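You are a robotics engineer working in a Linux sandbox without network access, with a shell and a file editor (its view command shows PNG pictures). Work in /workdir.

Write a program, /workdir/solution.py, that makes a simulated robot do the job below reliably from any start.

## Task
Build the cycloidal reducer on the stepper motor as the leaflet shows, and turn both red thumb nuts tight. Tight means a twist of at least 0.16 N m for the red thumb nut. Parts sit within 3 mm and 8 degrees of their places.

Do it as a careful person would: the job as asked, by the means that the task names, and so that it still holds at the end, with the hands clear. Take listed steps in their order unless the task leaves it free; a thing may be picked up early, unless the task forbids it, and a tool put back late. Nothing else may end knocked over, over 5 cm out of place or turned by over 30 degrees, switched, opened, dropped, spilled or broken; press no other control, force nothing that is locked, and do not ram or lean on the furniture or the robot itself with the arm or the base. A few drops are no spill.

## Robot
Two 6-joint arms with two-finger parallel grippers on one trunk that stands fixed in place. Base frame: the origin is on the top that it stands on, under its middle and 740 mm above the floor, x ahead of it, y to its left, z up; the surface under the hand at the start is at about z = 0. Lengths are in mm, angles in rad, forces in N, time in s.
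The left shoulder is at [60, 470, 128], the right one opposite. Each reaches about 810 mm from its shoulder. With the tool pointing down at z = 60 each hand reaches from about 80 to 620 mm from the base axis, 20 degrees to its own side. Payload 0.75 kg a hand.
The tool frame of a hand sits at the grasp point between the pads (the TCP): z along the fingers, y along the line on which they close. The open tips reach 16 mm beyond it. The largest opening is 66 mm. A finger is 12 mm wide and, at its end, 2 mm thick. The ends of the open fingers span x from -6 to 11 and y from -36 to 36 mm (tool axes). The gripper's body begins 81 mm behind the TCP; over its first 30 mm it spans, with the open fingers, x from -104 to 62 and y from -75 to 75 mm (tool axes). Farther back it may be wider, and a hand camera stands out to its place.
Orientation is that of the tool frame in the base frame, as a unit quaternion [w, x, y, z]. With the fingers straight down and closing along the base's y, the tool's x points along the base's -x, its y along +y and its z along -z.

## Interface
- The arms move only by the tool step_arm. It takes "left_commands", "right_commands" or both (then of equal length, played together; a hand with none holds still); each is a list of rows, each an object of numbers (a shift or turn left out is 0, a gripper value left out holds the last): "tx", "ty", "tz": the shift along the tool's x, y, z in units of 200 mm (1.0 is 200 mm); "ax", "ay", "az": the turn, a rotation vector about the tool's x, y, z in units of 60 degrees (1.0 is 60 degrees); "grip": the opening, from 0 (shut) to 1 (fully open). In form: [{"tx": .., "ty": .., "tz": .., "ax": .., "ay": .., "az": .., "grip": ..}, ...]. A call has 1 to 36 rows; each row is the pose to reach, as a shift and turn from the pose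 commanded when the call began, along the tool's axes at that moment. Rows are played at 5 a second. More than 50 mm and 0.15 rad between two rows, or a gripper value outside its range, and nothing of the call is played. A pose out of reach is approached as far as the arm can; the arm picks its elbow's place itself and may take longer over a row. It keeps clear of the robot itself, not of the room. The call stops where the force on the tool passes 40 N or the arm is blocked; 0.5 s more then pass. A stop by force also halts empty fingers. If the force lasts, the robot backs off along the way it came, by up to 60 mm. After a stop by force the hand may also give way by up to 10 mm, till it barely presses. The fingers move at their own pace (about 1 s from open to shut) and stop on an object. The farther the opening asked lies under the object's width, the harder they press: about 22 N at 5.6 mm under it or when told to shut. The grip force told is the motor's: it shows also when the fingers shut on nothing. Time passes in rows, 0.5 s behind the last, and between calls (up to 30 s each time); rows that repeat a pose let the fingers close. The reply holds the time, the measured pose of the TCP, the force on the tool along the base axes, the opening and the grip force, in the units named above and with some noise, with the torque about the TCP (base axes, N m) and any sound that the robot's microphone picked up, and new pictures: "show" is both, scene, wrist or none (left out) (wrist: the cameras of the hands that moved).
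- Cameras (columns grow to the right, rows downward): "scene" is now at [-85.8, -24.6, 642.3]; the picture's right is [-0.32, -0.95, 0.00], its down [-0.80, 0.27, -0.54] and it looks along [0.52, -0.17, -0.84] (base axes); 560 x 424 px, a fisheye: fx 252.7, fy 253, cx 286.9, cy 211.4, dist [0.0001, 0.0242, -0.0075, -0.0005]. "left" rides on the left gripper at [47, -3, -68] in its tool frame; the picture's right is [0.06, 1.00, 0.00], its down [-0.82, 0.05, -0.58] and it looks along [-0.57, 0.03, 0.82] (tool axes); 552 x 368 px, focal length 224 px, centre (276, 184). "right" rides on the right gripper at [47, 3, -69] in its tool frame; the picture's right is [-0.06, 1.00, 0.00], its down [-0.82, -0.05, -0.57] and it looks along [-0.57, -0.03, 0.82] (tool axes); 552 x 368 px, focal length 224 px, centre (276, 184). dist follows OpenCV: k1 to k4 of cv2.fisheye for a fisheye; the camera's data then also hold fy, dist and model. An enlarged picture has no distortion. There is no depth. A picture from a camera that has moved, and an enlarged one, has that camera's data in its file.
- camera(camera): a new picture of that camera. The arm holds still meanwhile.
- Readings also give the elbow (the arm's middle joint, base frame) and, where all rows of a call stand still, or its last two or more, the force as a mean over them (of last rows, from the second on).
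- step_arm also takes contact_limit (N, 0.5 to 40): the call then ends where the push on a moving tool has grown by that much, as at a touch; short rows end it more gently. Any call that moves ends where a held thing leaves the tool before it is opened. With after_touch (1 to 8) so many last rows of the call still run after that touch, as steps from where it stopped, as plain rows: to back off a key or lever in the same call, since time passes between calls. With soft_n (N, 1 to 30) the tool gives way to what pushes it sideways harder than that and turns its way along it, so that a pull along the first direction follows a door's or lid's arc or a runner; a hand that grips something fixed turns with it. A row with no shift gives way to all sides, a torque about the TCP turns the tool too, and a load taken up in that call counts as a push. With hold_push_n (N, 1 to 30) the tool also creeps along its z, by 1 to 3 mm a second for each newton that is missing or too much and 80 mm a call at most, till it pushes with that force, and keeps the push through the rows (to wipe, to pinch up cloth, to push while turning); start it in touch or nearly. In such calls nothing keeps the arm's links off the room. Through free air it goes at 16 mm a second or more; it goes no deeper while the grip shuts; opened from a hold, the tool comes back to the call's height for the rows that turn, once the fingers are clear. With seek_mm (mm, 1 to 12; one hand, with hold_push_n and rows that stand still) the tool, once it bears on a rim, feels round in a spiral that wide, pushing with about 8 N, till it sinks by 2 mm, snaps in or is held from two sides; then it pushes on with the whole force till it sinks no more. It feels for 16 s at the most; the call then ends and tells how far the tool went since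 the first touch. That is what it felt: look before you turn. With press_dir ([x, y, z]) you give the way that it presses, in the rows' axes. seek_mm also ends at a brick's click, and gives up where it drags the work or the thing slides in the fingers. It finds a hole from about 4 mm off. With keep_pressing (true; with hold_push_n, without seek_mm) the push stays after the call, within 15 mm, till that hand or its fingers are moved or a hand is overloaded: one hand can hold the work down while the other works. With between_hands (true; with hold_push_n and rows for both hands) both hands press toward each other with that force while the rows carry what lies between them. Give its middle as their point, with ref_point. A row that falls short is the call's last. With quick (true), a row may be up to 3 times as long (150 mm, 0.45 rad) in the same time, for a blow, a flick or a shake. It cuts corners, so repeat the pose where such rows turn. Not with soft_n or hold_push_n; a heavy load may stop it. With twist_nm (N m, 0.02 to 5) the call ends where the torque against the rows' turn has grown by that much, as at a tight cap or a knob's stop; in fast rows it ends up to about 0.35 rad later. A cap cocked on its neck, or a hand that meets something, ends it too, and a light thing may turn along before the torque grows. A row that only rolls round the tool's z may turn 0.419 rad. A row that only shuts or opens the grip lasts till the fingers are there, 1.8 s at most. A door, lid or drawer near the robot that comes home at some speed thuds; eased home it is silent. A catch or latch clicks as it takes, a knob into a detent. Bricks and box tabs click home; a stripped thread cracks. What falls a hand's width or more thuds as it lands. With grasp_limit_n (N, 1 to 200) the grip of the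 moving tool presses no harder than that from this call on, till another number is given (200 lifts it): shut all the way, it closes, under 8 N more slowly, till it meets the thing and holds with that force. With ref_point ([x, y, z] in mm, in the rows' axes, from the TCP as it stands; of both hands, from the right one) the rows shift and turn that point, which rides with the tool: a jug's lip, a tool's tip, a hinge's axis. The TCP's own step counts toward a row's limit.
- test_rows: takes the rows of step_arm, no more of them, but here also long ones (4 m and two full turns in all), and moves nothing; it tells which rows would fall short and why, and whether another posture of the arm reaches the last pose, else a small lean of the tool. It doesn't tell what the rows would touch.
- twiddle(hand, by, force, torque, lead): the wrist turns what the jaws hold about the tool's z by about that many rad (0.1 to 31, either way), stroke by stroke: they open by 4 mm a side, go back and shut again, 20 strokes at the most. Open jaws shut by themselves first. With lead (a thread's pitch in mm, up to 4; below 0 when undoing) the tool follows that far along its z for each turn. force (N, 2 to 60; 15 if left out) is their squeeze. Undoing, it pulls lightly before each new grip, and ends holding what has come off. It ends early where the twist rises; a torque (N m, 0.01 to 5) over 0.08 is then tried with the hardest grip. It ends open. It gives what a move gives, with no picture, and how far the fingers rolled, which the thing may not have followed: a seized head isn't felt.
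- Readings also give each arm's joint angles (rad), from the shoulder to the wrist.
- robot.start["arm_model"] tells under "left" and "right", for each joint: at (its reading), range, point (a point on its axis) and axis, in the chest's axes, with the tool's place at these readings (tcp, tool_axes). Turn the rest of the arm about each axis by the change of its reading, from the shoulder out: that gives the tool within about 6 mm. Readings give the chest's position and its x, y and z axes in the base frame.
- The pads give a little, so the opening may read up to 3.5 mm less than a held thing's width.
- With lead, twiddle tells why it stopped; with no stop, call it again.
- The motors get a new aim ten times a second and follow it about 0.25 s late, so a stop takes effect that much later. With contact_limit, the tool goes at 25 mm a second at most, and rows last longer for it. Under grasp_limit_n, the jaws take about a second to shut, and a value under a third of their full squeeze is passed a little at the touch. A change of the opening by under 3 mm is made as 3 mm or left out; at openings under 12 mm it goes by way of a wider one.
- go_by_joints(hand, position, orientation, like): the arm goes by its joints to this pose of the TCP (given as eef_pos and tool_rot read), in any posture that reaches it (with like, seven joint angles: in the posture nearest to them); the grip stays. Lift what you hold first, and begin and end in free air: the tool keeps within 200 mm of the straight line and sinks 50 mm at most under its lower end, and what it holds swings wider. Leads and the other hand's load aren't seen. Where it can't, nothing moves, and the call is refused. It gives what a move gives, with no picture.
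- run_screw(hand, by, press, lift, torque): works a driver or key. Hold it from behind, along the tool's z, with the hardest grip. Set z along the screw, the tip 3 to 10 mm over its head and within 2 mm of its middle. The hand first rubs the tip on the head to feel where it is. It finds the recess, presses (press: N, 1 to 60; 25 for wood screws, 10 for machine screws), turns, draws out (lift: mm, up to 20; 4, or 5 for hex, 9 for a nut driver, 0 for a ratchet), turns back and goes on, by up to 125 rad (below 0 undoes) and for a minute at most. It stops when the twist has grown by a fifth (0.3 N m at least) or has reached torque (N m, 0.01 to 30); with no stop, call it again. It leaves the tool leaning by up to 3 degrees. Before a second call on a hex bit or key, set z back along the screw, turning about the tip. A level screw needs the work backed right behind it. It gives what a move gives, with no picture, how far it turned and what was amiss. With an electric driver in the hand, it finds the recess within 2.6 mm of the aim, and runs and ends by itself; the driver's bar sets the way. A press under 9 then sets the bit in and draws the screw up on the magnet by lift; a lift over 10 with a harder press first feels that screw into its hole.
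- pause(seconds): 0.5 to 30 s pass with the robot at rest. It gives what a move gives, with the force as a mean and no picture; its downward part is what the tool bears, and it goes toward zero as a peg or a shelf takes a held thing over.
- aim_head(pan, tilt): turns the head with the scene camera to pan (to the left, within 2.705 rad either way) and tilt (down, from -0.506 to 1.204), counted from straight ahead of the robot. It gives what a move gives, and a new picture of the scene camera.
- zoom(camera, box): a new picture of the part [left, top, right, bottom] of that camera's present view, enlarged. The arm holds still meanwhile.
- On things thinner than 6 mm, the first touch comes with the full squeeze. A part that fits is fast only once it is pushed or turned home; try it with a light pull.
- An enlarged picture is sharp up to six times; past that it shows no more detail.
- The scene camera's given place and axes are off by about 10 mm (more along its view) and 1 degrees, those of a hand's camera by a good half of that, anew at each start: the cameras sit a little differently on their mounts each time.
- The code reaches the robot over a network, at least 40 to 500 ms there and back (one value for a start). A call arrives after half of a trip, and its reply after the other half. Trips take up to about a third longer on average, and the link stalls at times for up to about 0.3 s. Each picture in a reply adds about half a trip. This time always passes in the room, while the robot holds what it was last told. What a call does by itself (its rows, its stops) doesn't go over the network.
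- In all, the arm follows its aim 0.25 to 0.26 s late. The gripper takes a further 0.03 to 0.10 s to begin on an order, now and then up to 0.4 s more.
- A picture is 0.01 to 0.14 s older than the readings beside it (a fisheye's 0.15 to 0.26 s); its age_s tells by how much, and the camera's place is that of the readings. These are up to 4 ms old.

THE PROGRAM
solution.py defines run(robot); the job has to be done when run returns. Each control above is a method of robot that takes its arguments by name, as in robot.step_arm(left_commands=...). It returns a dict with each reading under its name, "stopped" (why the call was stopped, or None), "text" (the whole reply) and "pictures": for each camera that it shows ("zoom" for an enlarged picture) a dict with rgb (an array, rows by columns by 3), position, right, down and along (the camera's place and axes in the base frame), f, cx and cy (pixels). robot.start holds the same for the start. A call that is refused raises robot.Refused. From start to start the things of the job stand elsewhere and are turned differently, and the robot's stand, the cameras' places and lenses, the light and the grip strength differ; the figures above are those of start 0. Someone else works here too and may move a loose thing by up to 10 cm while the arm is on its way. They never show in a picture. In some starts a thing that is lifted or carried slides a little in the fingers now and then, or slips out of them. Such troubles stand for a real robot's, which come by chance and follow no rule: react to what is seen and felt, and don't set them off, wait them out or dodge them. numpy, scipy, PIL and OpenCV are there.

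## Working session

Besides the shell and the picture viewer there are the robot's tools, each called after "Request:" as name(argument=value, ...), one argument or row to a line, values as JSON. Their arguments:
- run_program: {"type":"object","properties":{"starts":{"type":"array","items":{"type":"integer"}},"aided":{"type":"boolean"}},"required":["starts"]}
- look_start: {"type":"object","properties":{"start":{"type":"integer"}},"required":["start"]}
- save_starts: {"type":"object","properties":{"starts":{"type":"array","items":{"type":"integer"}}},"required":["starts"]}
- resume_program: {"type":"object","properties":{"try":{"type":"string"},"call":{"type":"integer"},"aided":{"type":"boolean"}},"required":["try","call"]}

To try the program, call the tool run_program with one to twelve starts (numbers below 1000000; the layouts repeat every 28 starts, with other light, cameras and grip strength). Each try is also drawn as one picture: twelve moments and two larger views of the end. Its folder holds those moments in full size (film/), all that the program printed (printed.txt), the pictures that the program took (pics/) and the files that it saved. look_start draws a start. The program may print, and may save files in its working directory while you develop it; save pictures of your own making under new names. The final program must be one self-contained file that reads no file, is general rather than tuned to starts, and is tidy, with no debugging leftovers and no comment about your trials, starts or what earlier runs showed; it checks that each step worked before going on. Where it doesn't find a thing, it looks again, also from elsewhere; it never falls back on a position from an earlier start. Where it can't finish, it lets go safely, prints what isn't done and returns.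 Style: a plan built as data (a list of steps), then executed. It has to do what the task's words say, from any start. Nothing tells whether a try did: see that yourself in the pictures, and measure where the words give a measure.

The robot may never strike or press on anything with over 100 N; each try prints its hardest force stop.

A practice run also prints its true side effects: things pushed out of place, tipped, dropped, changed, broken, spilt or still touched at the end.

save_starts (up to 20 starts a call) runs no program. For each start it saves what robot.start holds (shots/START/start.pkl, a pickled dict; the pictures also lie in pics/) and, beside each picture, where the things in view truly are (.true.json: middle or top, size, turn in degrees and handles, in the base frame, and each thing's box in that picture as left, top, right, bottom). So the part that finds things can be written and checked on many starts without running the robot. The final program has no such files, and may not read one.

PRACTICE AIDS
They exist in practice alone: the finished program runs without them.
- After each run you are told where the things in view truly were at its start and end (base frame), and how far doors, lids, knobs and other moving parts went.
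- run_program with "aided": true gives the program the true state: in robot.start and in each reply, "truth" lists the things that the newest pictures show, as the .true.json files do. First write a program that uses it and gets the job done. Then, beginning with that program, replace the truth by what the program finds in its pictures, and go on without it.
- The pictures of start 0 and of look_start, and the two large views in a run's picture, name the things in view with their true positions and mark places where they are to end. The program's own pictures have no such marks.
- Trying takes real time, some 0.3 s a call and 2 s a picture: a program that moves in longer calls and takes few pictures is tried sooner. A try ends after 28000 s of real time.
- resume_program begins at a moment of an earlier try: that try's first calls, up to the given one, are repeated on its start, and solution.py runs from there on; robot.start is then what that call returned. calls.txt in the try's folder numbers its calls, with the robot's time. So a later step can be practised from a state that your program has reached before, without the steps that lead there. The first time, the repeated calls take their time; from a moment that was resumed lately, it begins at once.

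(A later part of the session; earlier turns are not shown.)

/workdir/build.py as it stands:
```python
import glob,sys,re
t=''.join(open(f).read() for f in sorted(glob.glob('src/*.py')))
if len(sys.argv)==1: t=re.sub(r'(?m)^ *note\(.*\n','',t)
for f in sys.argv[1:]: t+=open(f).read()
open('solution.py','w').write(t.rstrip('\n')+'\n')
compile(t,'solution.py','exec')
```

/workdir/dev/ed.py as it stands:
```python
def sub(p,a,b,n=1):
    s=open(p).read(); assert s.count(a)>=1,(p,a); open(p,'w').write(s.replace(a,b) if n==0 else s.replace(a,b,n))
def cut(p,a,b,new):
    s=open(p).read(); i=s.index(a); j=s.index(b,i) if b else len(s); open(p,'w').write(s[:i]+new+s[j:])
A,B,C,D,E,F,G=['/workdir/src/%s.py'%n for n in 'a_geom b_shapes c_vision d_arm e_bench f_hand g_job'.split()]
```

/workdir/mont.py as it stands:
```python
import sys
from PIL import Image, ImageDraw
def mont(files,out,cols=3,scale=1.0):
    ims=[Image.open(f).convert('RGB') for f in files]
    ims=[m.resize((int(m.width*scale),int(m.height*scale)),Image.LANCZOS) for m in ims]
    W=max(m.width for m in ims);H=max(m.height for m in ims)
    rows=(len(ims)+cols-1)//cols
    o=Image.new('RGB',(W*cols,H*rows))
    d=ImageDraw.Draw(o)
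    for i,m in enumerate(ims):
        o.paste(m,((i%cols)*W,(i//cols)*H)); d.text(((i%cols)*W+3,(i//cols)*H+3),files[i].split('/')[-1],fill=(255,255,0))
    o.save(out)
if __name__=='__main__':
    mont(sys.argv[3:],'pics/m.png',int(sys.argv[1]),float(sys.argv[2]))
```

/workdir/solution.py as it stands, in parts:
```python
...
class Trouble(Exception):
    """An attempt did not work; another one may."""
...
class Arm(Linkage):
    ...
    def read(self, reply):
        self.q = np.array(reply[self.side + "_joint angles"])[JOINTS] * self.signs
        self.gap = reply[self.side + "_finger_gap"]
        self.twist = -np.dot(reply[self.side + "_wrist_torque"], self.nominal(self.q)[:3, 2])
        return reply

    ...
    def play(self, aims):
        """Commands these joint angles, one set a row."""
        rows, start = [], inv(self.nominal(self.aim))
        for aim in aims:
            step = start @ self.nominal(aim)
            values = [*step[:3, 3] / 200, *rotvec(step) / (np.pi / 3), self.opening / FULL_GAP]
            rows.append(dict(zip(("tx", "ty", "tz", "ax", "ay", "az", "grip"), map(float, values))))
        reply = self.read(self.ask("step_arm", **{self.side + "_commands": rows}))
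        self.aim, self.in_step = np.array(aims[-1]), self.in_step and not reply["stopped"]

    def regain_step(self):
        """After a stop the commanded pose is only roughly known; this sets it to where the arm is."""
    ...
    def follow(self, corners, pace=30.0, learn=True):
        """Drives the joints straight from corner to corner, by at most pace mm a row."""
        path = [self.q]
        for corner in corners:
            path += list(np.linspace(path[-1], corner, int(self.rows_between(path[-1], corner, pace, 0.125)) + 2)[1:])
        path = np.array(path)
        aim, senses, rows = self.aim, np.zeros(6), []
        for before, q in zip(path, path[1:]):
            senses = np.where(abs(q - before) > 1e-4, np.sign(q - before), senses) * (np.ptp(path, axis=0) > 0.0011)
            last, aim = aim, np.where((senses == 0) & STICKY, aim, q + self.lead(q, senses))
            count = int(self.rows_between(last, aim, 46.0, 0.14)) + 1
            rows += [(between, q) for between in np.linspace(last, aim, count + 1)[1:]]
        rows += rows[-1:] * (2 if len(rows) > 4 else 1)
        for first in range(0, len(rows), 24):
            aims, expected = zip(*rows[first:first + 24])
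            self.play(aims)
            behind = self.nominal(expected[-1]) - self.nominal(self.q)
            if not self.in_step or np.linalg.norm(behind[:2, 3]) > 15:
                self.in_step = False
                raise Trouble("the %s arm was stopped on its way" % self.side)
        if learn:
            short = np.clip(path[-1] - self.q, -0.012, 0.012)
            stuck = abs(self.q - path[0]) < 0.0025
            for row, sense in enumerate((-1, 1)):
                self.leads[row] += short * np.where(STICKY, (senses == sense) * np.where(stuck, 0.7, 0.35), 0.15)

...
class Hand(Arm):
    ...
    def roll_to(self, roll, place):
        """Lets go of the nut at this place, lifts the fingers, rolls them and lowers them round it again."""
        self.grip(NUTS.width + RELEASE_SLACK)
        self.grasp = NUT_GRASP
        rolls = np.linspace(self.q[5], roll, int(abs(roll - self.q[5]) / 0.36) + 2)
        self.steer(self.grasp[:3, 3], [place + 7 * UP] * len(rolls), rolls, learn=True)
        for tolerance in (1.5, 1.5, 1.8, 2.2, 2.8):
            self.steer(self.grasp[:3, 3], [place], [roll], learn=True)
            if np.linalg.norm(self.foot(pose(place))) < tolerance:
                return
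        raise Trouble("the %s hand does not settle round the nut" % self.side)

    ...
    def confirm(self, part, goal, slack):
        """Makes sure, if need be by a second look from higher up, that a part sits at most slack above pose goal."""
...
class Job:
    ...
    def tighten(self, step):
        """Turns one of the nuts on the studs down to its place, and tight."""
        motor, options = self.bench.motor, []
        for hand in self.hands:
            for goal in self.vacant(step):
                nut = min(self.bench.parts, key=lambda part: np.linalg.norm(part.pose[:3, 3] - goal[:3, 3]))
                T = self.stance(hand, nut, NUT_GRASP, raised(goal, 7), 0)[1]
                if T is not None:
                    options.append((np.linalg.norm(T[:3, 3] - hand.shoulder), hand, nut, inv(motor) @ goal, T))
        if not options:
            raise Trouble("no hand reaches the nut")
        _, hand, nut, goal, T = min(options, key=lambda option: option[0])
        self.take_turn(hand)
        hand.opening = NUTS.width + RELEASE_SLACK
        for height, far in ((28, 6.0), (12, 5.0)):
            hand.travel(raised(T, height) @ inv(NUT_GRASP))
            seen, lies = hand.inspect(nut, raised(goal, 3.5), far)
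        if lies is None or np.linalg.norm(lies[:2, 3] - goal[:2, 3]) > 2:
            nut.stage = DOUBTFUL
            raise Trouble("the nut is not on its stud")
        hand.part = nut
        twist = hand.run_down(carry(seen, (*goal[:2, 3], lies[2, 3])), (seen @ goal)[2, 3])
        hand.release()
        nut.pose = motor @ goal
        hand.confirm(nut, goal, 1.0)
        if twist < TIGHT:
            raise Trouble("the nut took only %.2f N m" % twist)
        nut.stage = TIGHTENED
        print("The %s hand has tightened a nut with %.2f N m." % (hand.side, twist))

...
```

```bash
cd /workdir; cat runs/0[345]*/log.txt | grep TROUBLE | sed -E 's/^\[[0-9]+\] //; s/(left|right) //' | sort | uniq -c | sort -rn | head -30; python3 mont.py 3 0.8 runs/050_start134/pics/{670_left,671_zoom,674_zoom,804_left,805_zoom,808_zoom,940_left,941_zoom,944_zoom}.png
```

```text
     84 TROUBLE _s() takes from 3 to 4 positional arguments but 7 were given
     83 TROUBLE the arm was stopped on its way
     17 TROUBLE the roller is not where it was
     14 TROUBLE none seen
     13 TROUBLE the cover does not lie as it seemed to
      8 TROUBLE the red thumb nut is not where it was
      8 TROUBLE the hand finds no clear way
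      7 TROUBLE the lobed disc is not where it was
      7 TROUBLE the cover is not where it was
      6 TROUBLE the fallen output flange cannot be picked up
      4 TROUBLE the arm refused to move: row 4 steps farther than a row can; nothing moved
      3 TROUBLE the output flange does not lie as it seemed to
      3 TROUBLE the motor is not in sight
      3 TROUBLE the hand does not settle round the nut
      3 TROUBLE the hand does not settle
      3 TROUBLE the arm was held up on its way
      3 TROUBLE no cover can be reached
      2 TROUBLE the red thumb nut is not in the hand
      2 TROUBLE the output flange is not where it was
      2 TROUBLE the fallen cover cannot be picked up
      2 TROUBLE the cover is not in the hand
      2 TROUBLE the arm refused to move: row 1 steps farther than a row can; nothing moved
      1 TROUBLE the upturned cover cannot be picked up
      1 TROUBLE the roller sits badly in the hand
      1 TROUBLE the roller does not lie as it seemed to
      1 TROUBLE the red thumb nut is not in its place
      1 TROUBLE the red thumb nut does not lie as it seemed to
      1 TROUBLE the lobed disc cannot be made out in the hand
      1 TROUBLE the fallen red thumb nut cannot be picked up
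      1 TROUBLE the cover cannot be made out in the handTraceback (most recent call last):
  File "/workdir/mont.py", line 14, in <module>
    mont(sys.argv[3:],'pics/m.png',int(sys.argv[1]),float(sys.argv[2]))
    ~~~~^^^^^^^^^^^^^^^^^^^^^^^^^^^^^^^^^^^^^^^^^^^^^^^^^^^^^^^^^^^^^^^
  File "/workdir/mont.py", line 4, in mont
    ims=[Image.open(f).convert('RGB') for f in files]
         ~~~~~~~~~~^^^
    fp = builtins.open(filename, "rb")
FileNotFoundError: [Errno 2] No such file or directory: 'runs/050_start134/pics/670_left.png'
```

View /workdir/pics/m.png

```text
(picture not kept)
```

```bash
cd /workdir; ls runs/050_start134/pics/*.png | xargs -n1 basename | sort -n | tail -32 | tr '\n' ' '; python3 mont.py 4 0.7 $(ls runs/050_start134/pics/*.png | xargs -n1 basename | sort -n | tail -29 | grep -v scene | sed -n '1,4p;11,14p;21,24p' | sed 's#^#runs/050_start134/pics/#')
```

```text
499_zoom.png 501_left.png 502_zoom.png 724_left.png 725_zoom.png 727_left.png 728_zoom.png 730_scene.png 731_zoom.png 732_zoom.png 734_left.png 735_zoom.png 737_left.png 860_left.png 861_zoom.png 863_left.png 864_zoom.png 867_scene.png 868_zoom.png 869_zoom.png 871_left.png 872_zoom.png 874_left.png 999_left.png 1000_zoom.png 1002_left.png 1003_zoom.png 1007_right.png 1008_zoom.png 1010_right.png 1253_right.png 1254_zoom.png 
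```

View /workdir/pics/m.png

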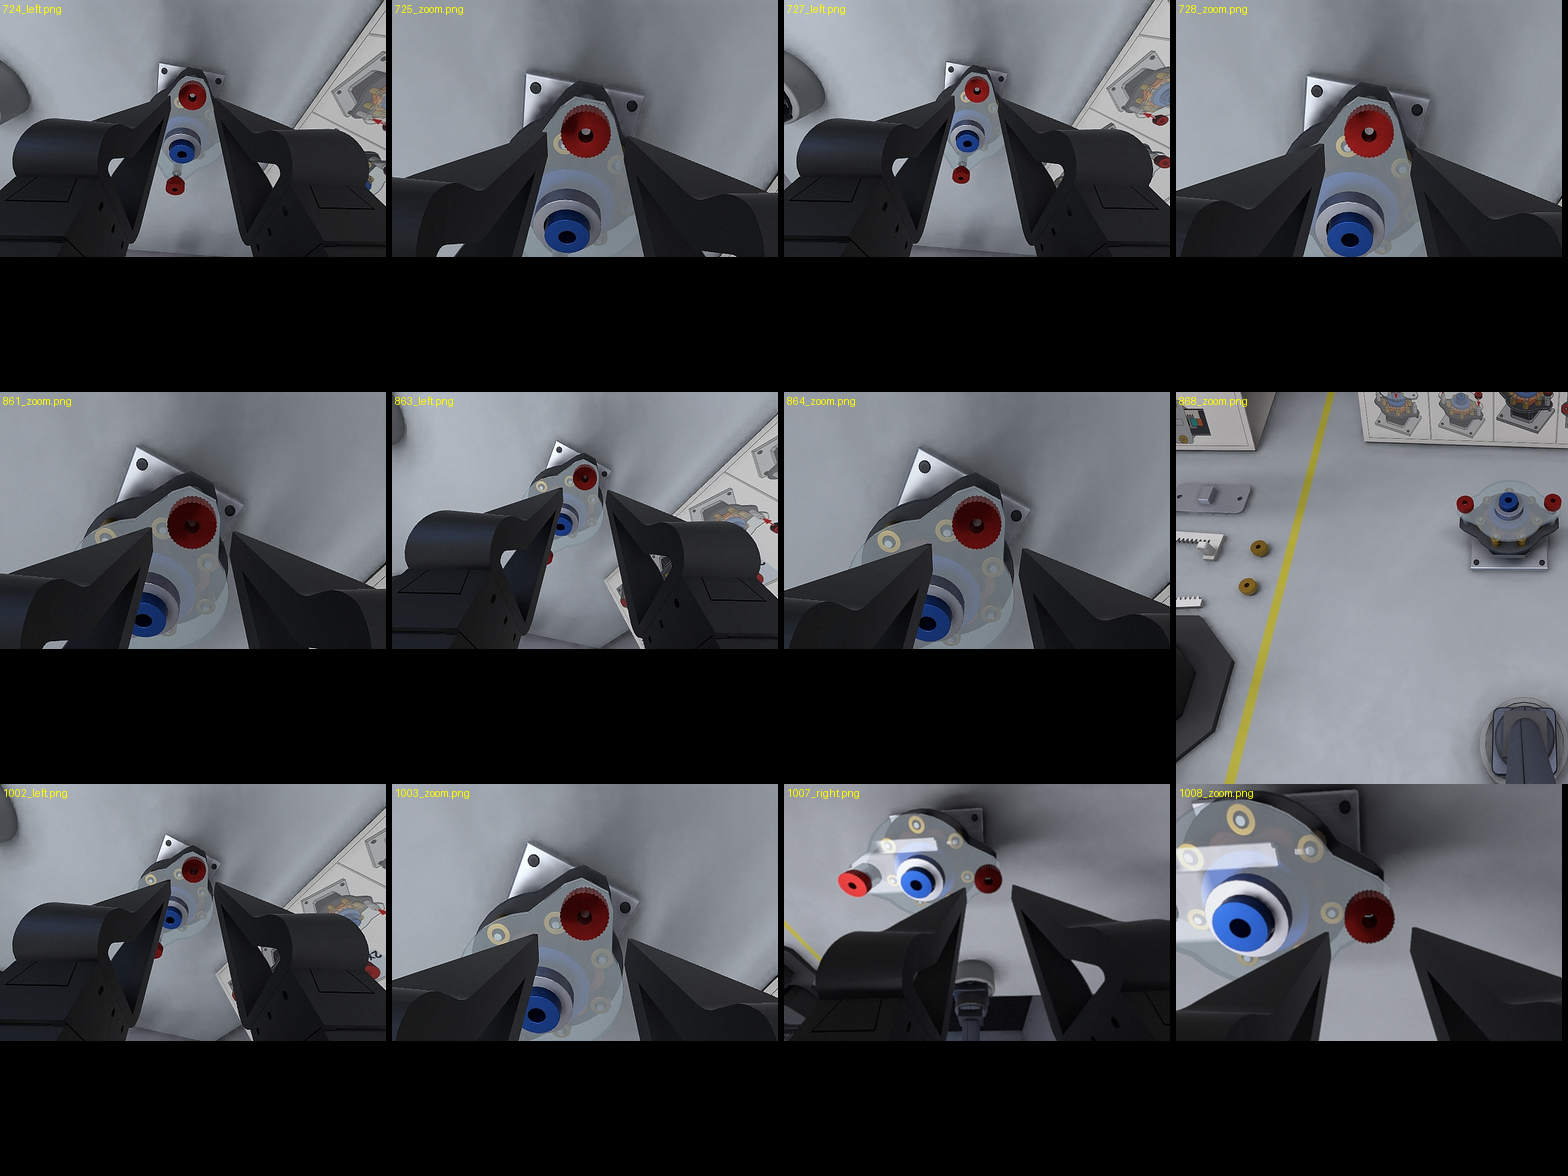

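```bash
cd /workdir; python3 - <<'E'
exec(open('/workdir/dev/ed.py').read())
sub(G,"hand.confirm(nut, goal, 1.0)","hand.confirm(nut, goal, 1.8)")
sub(F,"for tolerance in (1.5, 1.5, 1.8, 2.2, 2.8):","for tolerance in (1.5, 1.5, 1.8, 2.2, 2.8, 2.8, 2.8, 2.8):")
E
python3 build.py; python3 dev/lint.py; awk 'length>120' solution.py; diff dev/final_v4.py solution.py; timeout 400 python3 dev/replay.py 051_start44; cat src/c_vision.py | head -5 >/dev/null; grep -n "#" solution.py | cut -c1-170
```

```text
once: ['run']
unused in lost {'step'}
unused in get_bearings {'step'}
unused in untaught {'step'}
undefined set()
1303c1303
<         for tolerance in (1.5, 1.5, 1.8, 2.2, 2.8):
---
>         for tolerance in (1.5, 1.5, 1.8, 2.2, 2.8, 2.8, 2.8, 2.8):
1752c1752
<         hand.confirm(nut, goal, 1.0)
---
>         hand.confirm(nut, goal, 1.8)
Trouble while trying to lay the cover over the flange and the studs: the right arm was stopped on its way.
Trouble while trying to lay the cover over the flange and the studs: the cover is not where it was.
The right hand has tightened a nut with 0.27 N m.
The left hand has tightened a nut with 0.33 N m.
The reducer is built, and both nuts are tight.
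051_start44 762 762 worst 0.00 mm 62s
19:CHANCE = np.random.default_rng(0)       # varies an attempt that has to be repeated
26:# ---------------------------------------------------------------- poses
119:# ---------------------------------------------------------------- shapes
225:# The motor's frame has its origin on the shaft, in the plate's top face, and its x axis through pin 0.
255:# The leaflet's frame has its origin in the middle of its lower edge; z runs up the sheet, which leans back.
260:# The tool's frame has its z axis along the fingers; their tips are TIP_REACH beyond its origin.
294:# ---------------------------------------------------------------- pictures
501:# ---------------------------------------------------------------- arms
505:STICKY = np.array([True, True, True, False, False, True])       # joints that rest while their command does
507:LEAST_BEND = 0.25       # of the elbow
508:ROOM_BEHIND = 45.0      # how far the upper arm may swing out sideways behind its shoulder
728:# ---------------------------------------------------------------- the bench
779:MOTOR_BASE = np.array([45, 55, 9])      # half its depth, half its width, and its height
786:DOUBTFUL, LOOSE, FITTED, TIGHTENED = range(4)       # a loose part stands upright on the table; a doubtful one may not
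794:        self.off = np.eye(4)        # how a fitted part lies off its place, in the motor's frame
820:        self.border = np.array([0, SHOULDER[1]])        # slope and offset; till a line is seen, the left arm's base
912:# ---------------------------------------------------------------- hands
915:PAD_MIDDLE, OVERLAP = 2.5, 4.0              # where the pads hold a part: along the tool's x, and behind their tips
916:PICK_SLACK, RELEASE_SLACK = 14.0, 8.0       # how much wider than a part the fingers open
917:LEVERS = np.array([500, 500, 400, 200, 200, 100])       # mm that the hand moves for a rad of each joint
918:PITCH, FULL_ROLL, TIGHT = 1.0, 2.75, 0.16   # of the studs; of a stroke, to either side; N m
948:        self.part, self.grasp = None, None          # what it holds, and that part's pose in the tool's frame
950:    # -- finding the way
1014:    # -- looking
1181:    # -- handling
1387:# ---------------------------------------------------------------- the job
1389:MOST_ACTIONS, MOST_TROUBLES = 70, 7         # in all; in a row
1390:TILTS = (0, 0.15, 0.3, 0.45, 1.57, 1.72, 1.87)      # left at the first four a part rights itself; at the others it lies
1391:MARGINS = (2.0, 0.0)                        # the room left round the open hand: as a rule, and for want of better
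1392:SHARED_PLACE = (180, 0)                     # on the table, where both hands reach
1803:# ---------------------------------------------------------------- the plan
1805:# A step's action is repeated while something is left of it.  It brings parts of one kind to a stage, at these places
1806:# on the motor.  gates: the heights of a part's foot at which it meets a guide, each with the kind of part that the
1807:# guide belongs to; outward: how far a part with play is pushed away from the shaft.
```

```bash
cd /workdir; sed -n 52,190p src/e_bench.py
```

```text
KINDS = (ROLLERS, DISCS, FLANGES, COVERS, NUTS)

MOTOR_BASE = np.array([45, 55, 9])      # half its depth, half its width, and its height
MOTOR_BULK = np.array([(0, 0, 49, 0), (0, 50, 18, 0), (0, -50, 18, 0)]
                      + [(x, y, radius, top) for x, y, _, top, radius, _ in MOTOR.rods])
SHOULDER = np.array([60, 470])
ROBOT_BULK = np.array([(0, 0, 55, 700)]
                      + [(*SHOULDER * (1, side), *size) for size in ((105, 40), (65, 170)) for side in (1, -1)])
LINE_HUES = (48, 64)
DOUBTFUL, LOOSE, FITTED, TIGHTENED = range(4)       # a loose part stands upright on the table; a doubtful one may not


class Part:
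    """A part, its pose, and the stage that it has reached."""

    def __init__(self, kind, T, stage=LOOSE):
        self.kind, self.pose, self.stage = kind, T, stage
        self.off = np.eye(4)        # how a fitted part lies off its place, in the motor's frame

    def middle(self):
        return carry(self.pose, self.kind.middle)

    def near(self, kind, place):
        return self.kind is kind and np.linalg.norm(self.pose[:2, 3] - place[:2]) < kind.radius + 14


def stand(T, bulk):
    """Upright cylinders given in frame T, in the world."""
    tops = carry(T, bulk[:, [0, 1, 3]])
    return np.c_[tops[:, :2], bulk[:, 2], tops[:, 2] + bulk[:, 2] * np.sin(slant(T))]


def clearance(points, posts):
    """The least distance from the points to these upright cylinders."""
    beside = np.hypot(points[:, None, 0] - posts[:, 0], points[:, None, 1] - posts[:, 1]) - posts[:, 2]
    return np.maximum(beside, points[:, None, 2] - posts[:, 3]).min()


class Bench:
    """What is known about the table: the motor, the leaflet, the line that bounds this kit, and the parts."""

    def __init__(self):
        self.motor, self.sheet, self.parts = None, None, []
        self.border = np.array([0, SHOULDER[1]])        # slope and offset; till a line is seen, the left arm's base

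    def having(self, kind, *stages):
        return [part for part in self.parts if part.kind is kind and part.stage in stages]

    def forget(self, *parts):
        self.parts = [part for part in self.parts if part not in parts]

    def missing(self):
        return [kind for kind in KINDS if sum(part.kind is kind for part in self.parts) < kind.count]

    def beyond_line(self, points):
        """How far the points lie on the other kit's side of the yellow line."""
        return points[..., 1] - np.polyval(self.border, points[..., 0])

    def on_sheet(self, eye, points, margin=12):
        """Which of the points lie behind or on the leaflet, seen from the eye."""
        eye, points = carry(inv(self.sheet), eye), carry(inv(self.sheet), points)
        hit = eye + (points - eye) * eye[0] / (eye[0] - points[..., :1])
        return (points[..., 0] > 0) & (abs(hit[..., 1]) < SHEET_HALF + margin) & (hit[..., 2] < SHEET_TOP + margin)

    def room(self, points, ignore=None):
        """The least distance from the points to anything that stands on the table."""
        posts = np.vstack([ROBOT_BULK, stand(self.motor, MOTOR_BULK)]
                          + [stand(part.pose, part.kind.bulk) for part in self.parts if part is not ignore])
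        base = (abs(carry(inv(standing(self.motor)), points)) - MOTOR_BASE).max(1)
        before, across, up = carry(inv(self.sheet), points).T
        leaflet = np.max([-before, abs(across) - SHEET_HALF, up - SHEET_TOP], 0)
        other_kit = np.maximum(35 - self.beyond_line(points), np.minimum(-before - 70, points[:, 2] - 45))
        return min(clearance(points, posts), base.min(), leaflet.min(), other_kit.min())

    def buries(self, points):
        """Whether some of the points lie deep inside the fitted parts."""
        points = points[points[:, 2] > PLATE_HEIGHT]
        return any(clearance(points, stand(part.pose, part.kind.bulk)) < -14
                   for part in self.parts if part.stage > LOOSE and len(points))

    def find_sheet(self, view):
        """Finds the leaflet, which stands behind the motor; tells whether it was there."""
        shifts = grid(np.arange(-150, 150, 3), span(240, 3), [0])
        best = (-1, None)
        for yaw in span(0.2, 0.025):
            guess = pose((self.motor[0, 3] + 230, 0, 0), (0, 0, yaw)) @ pose(turn=(0, SHEET_LEAN, 0))
            scores = view.scan(SHEET, inv(view.pose) @ guess, shifts @ view.pose[:3, :3], blur=2.0, most=120)
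            best = max(best, (scores.max(), pose(shifts[scores.argmax()]) @ guess), key=lambda entry: entry[0])
        self.sheet = best[1] if best[0] > 0.35 else None
        return self.sheet is not None

    def find_border(self, view):
        """Finds the yellow line between this kit and the next one."""
        points = view.ground(max(view.patches(LINE_HUES, 0.3), key=len, default=np.zeros((0, 2))))
        if len(points) > 100 and np.ptp(points[:, 0]) > 150:
            self.border = np.polyfit(points[:, 0], points[:, 1], 1)

    def patches(self, view, kind):
        """The patches of this kind's colour in the picture, but for those of fitted parts."""
        fitted = [kind.envelope(part.pose, 4) for part in self.having(kind, FITTED, TIGHTENED)]
        return view.patches(kind.hues, bodies=fitted) if kind.hues else []

    def spot(self, view, kind):
        """Where on the table the picture shows the colour of unknown parts of this kind, clearest first."""
        eye, found = view.pose[:3, 3], []
        for pixels in self.patches(view, kind):
            middle = view.ground(pixels.mean(0), kind.height / 2)
            depth = carry(inv(view.pose), middle)[2]
            share = len(pixels) * (depth / view.f) ** 2 / (np.pi * kind.radius ** 2)
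            if (0.2 < share < 7 and depth < 900 and self.beyond_line(middle) < 10
                    and not self.on_sheet(eye, middle) and view.shows(pixels, 1).all()):
                found.append((share, middle * (1, 1, 0)))
        found.sort(key=lambda entry: -entry[0])
        return [place for _, place in found[:kind.count] if not self.knows(kind, place)]

    def knows(self, kind, place):
        return any(part.near(kind, place) for part in self.having(kind, DOUBTFUL, LOOSE))

    def notice(self, view, within):
        """Adds the coloured parts that the picture shows and that are not known yet."""
        for kind in KINDS:
            for place in self.spot(view, kind):
                if not self.knows(kind, place) and np.linalg.norm((place - view.pose[:3, 3])[:2]) < within:
                    self.parts.append(Part(kind, pose(place)))

    def find_cover(self, view):
        """The best fit of the clear cover anywhere on the table in this picture, with its pose."""
        eye, centre = view.pose[:3, 3], view.ground(view.size / 2)
        places = centre + grid(span(330, 3), span(330, 3), [0])
        places = places[view.shows(view.project(carry(inv(view.pose), places)), 10) & ~self.on_sheet(eye, places)
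                        & (self.beyond_line(places) < 0) & (np.linalg.norm(places - self.motor[:3, 3], axis=1) > 100)]
        return view.hunt(COVER, centre, places, far=(5, 5, 1), turns=np.arange(16) * np.pi / 16,
                         spread=(5, 5, 3, 0.01, 0.01, 0.2))
```

```bash
cd /workdir; python3 - <<'E'
exec(open('/workdir/dev/ed.py').read())
sub(D,'"""Commands these joint angles, one set a row."""','"""Commands these joint angles, one set a row; returns why the robot stopped, if it did."""')
sub(D,'''self.in_step and not reply["stopped"]
''','''self.in_step and not reply["stopped"]
        return reply["stopped"]
''')
sub(D,"            self.play(aims)\n","            stopped = self.play(aims)\n")
sub(D,'raise Trouble("the %s arm was stopped on its way" % self.side)','raise Trouble("the %s arm did not arrive: %s" % (self.side, stopped or "it was held up"))')
E
python3 build.py; python3 dev/lint.py; awk 'length>120' solution.py; timeout 400 python3 dev/replay.py 051_start42; cp solution.py dev/final_v5.py
```

```text
once: ['run']
unused in lost {'step'}
unused in get_bearings {'step'}
unused in untaught {'step'}
undefined set()
Trouble while trying to lay the cover over the flange and the studs: the left arm did not arrive: stopped in row 5 (left hand): the held thing left the tool; the commanded pose is now the measured one.
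The left hand has tightened a nut with 0.28 N m.
The right hand has tightened a nut with 0.27 N m.
The reducer is built, and both nuts are tight.
051_start42 753 753 worst 0.00 mm 51s
```

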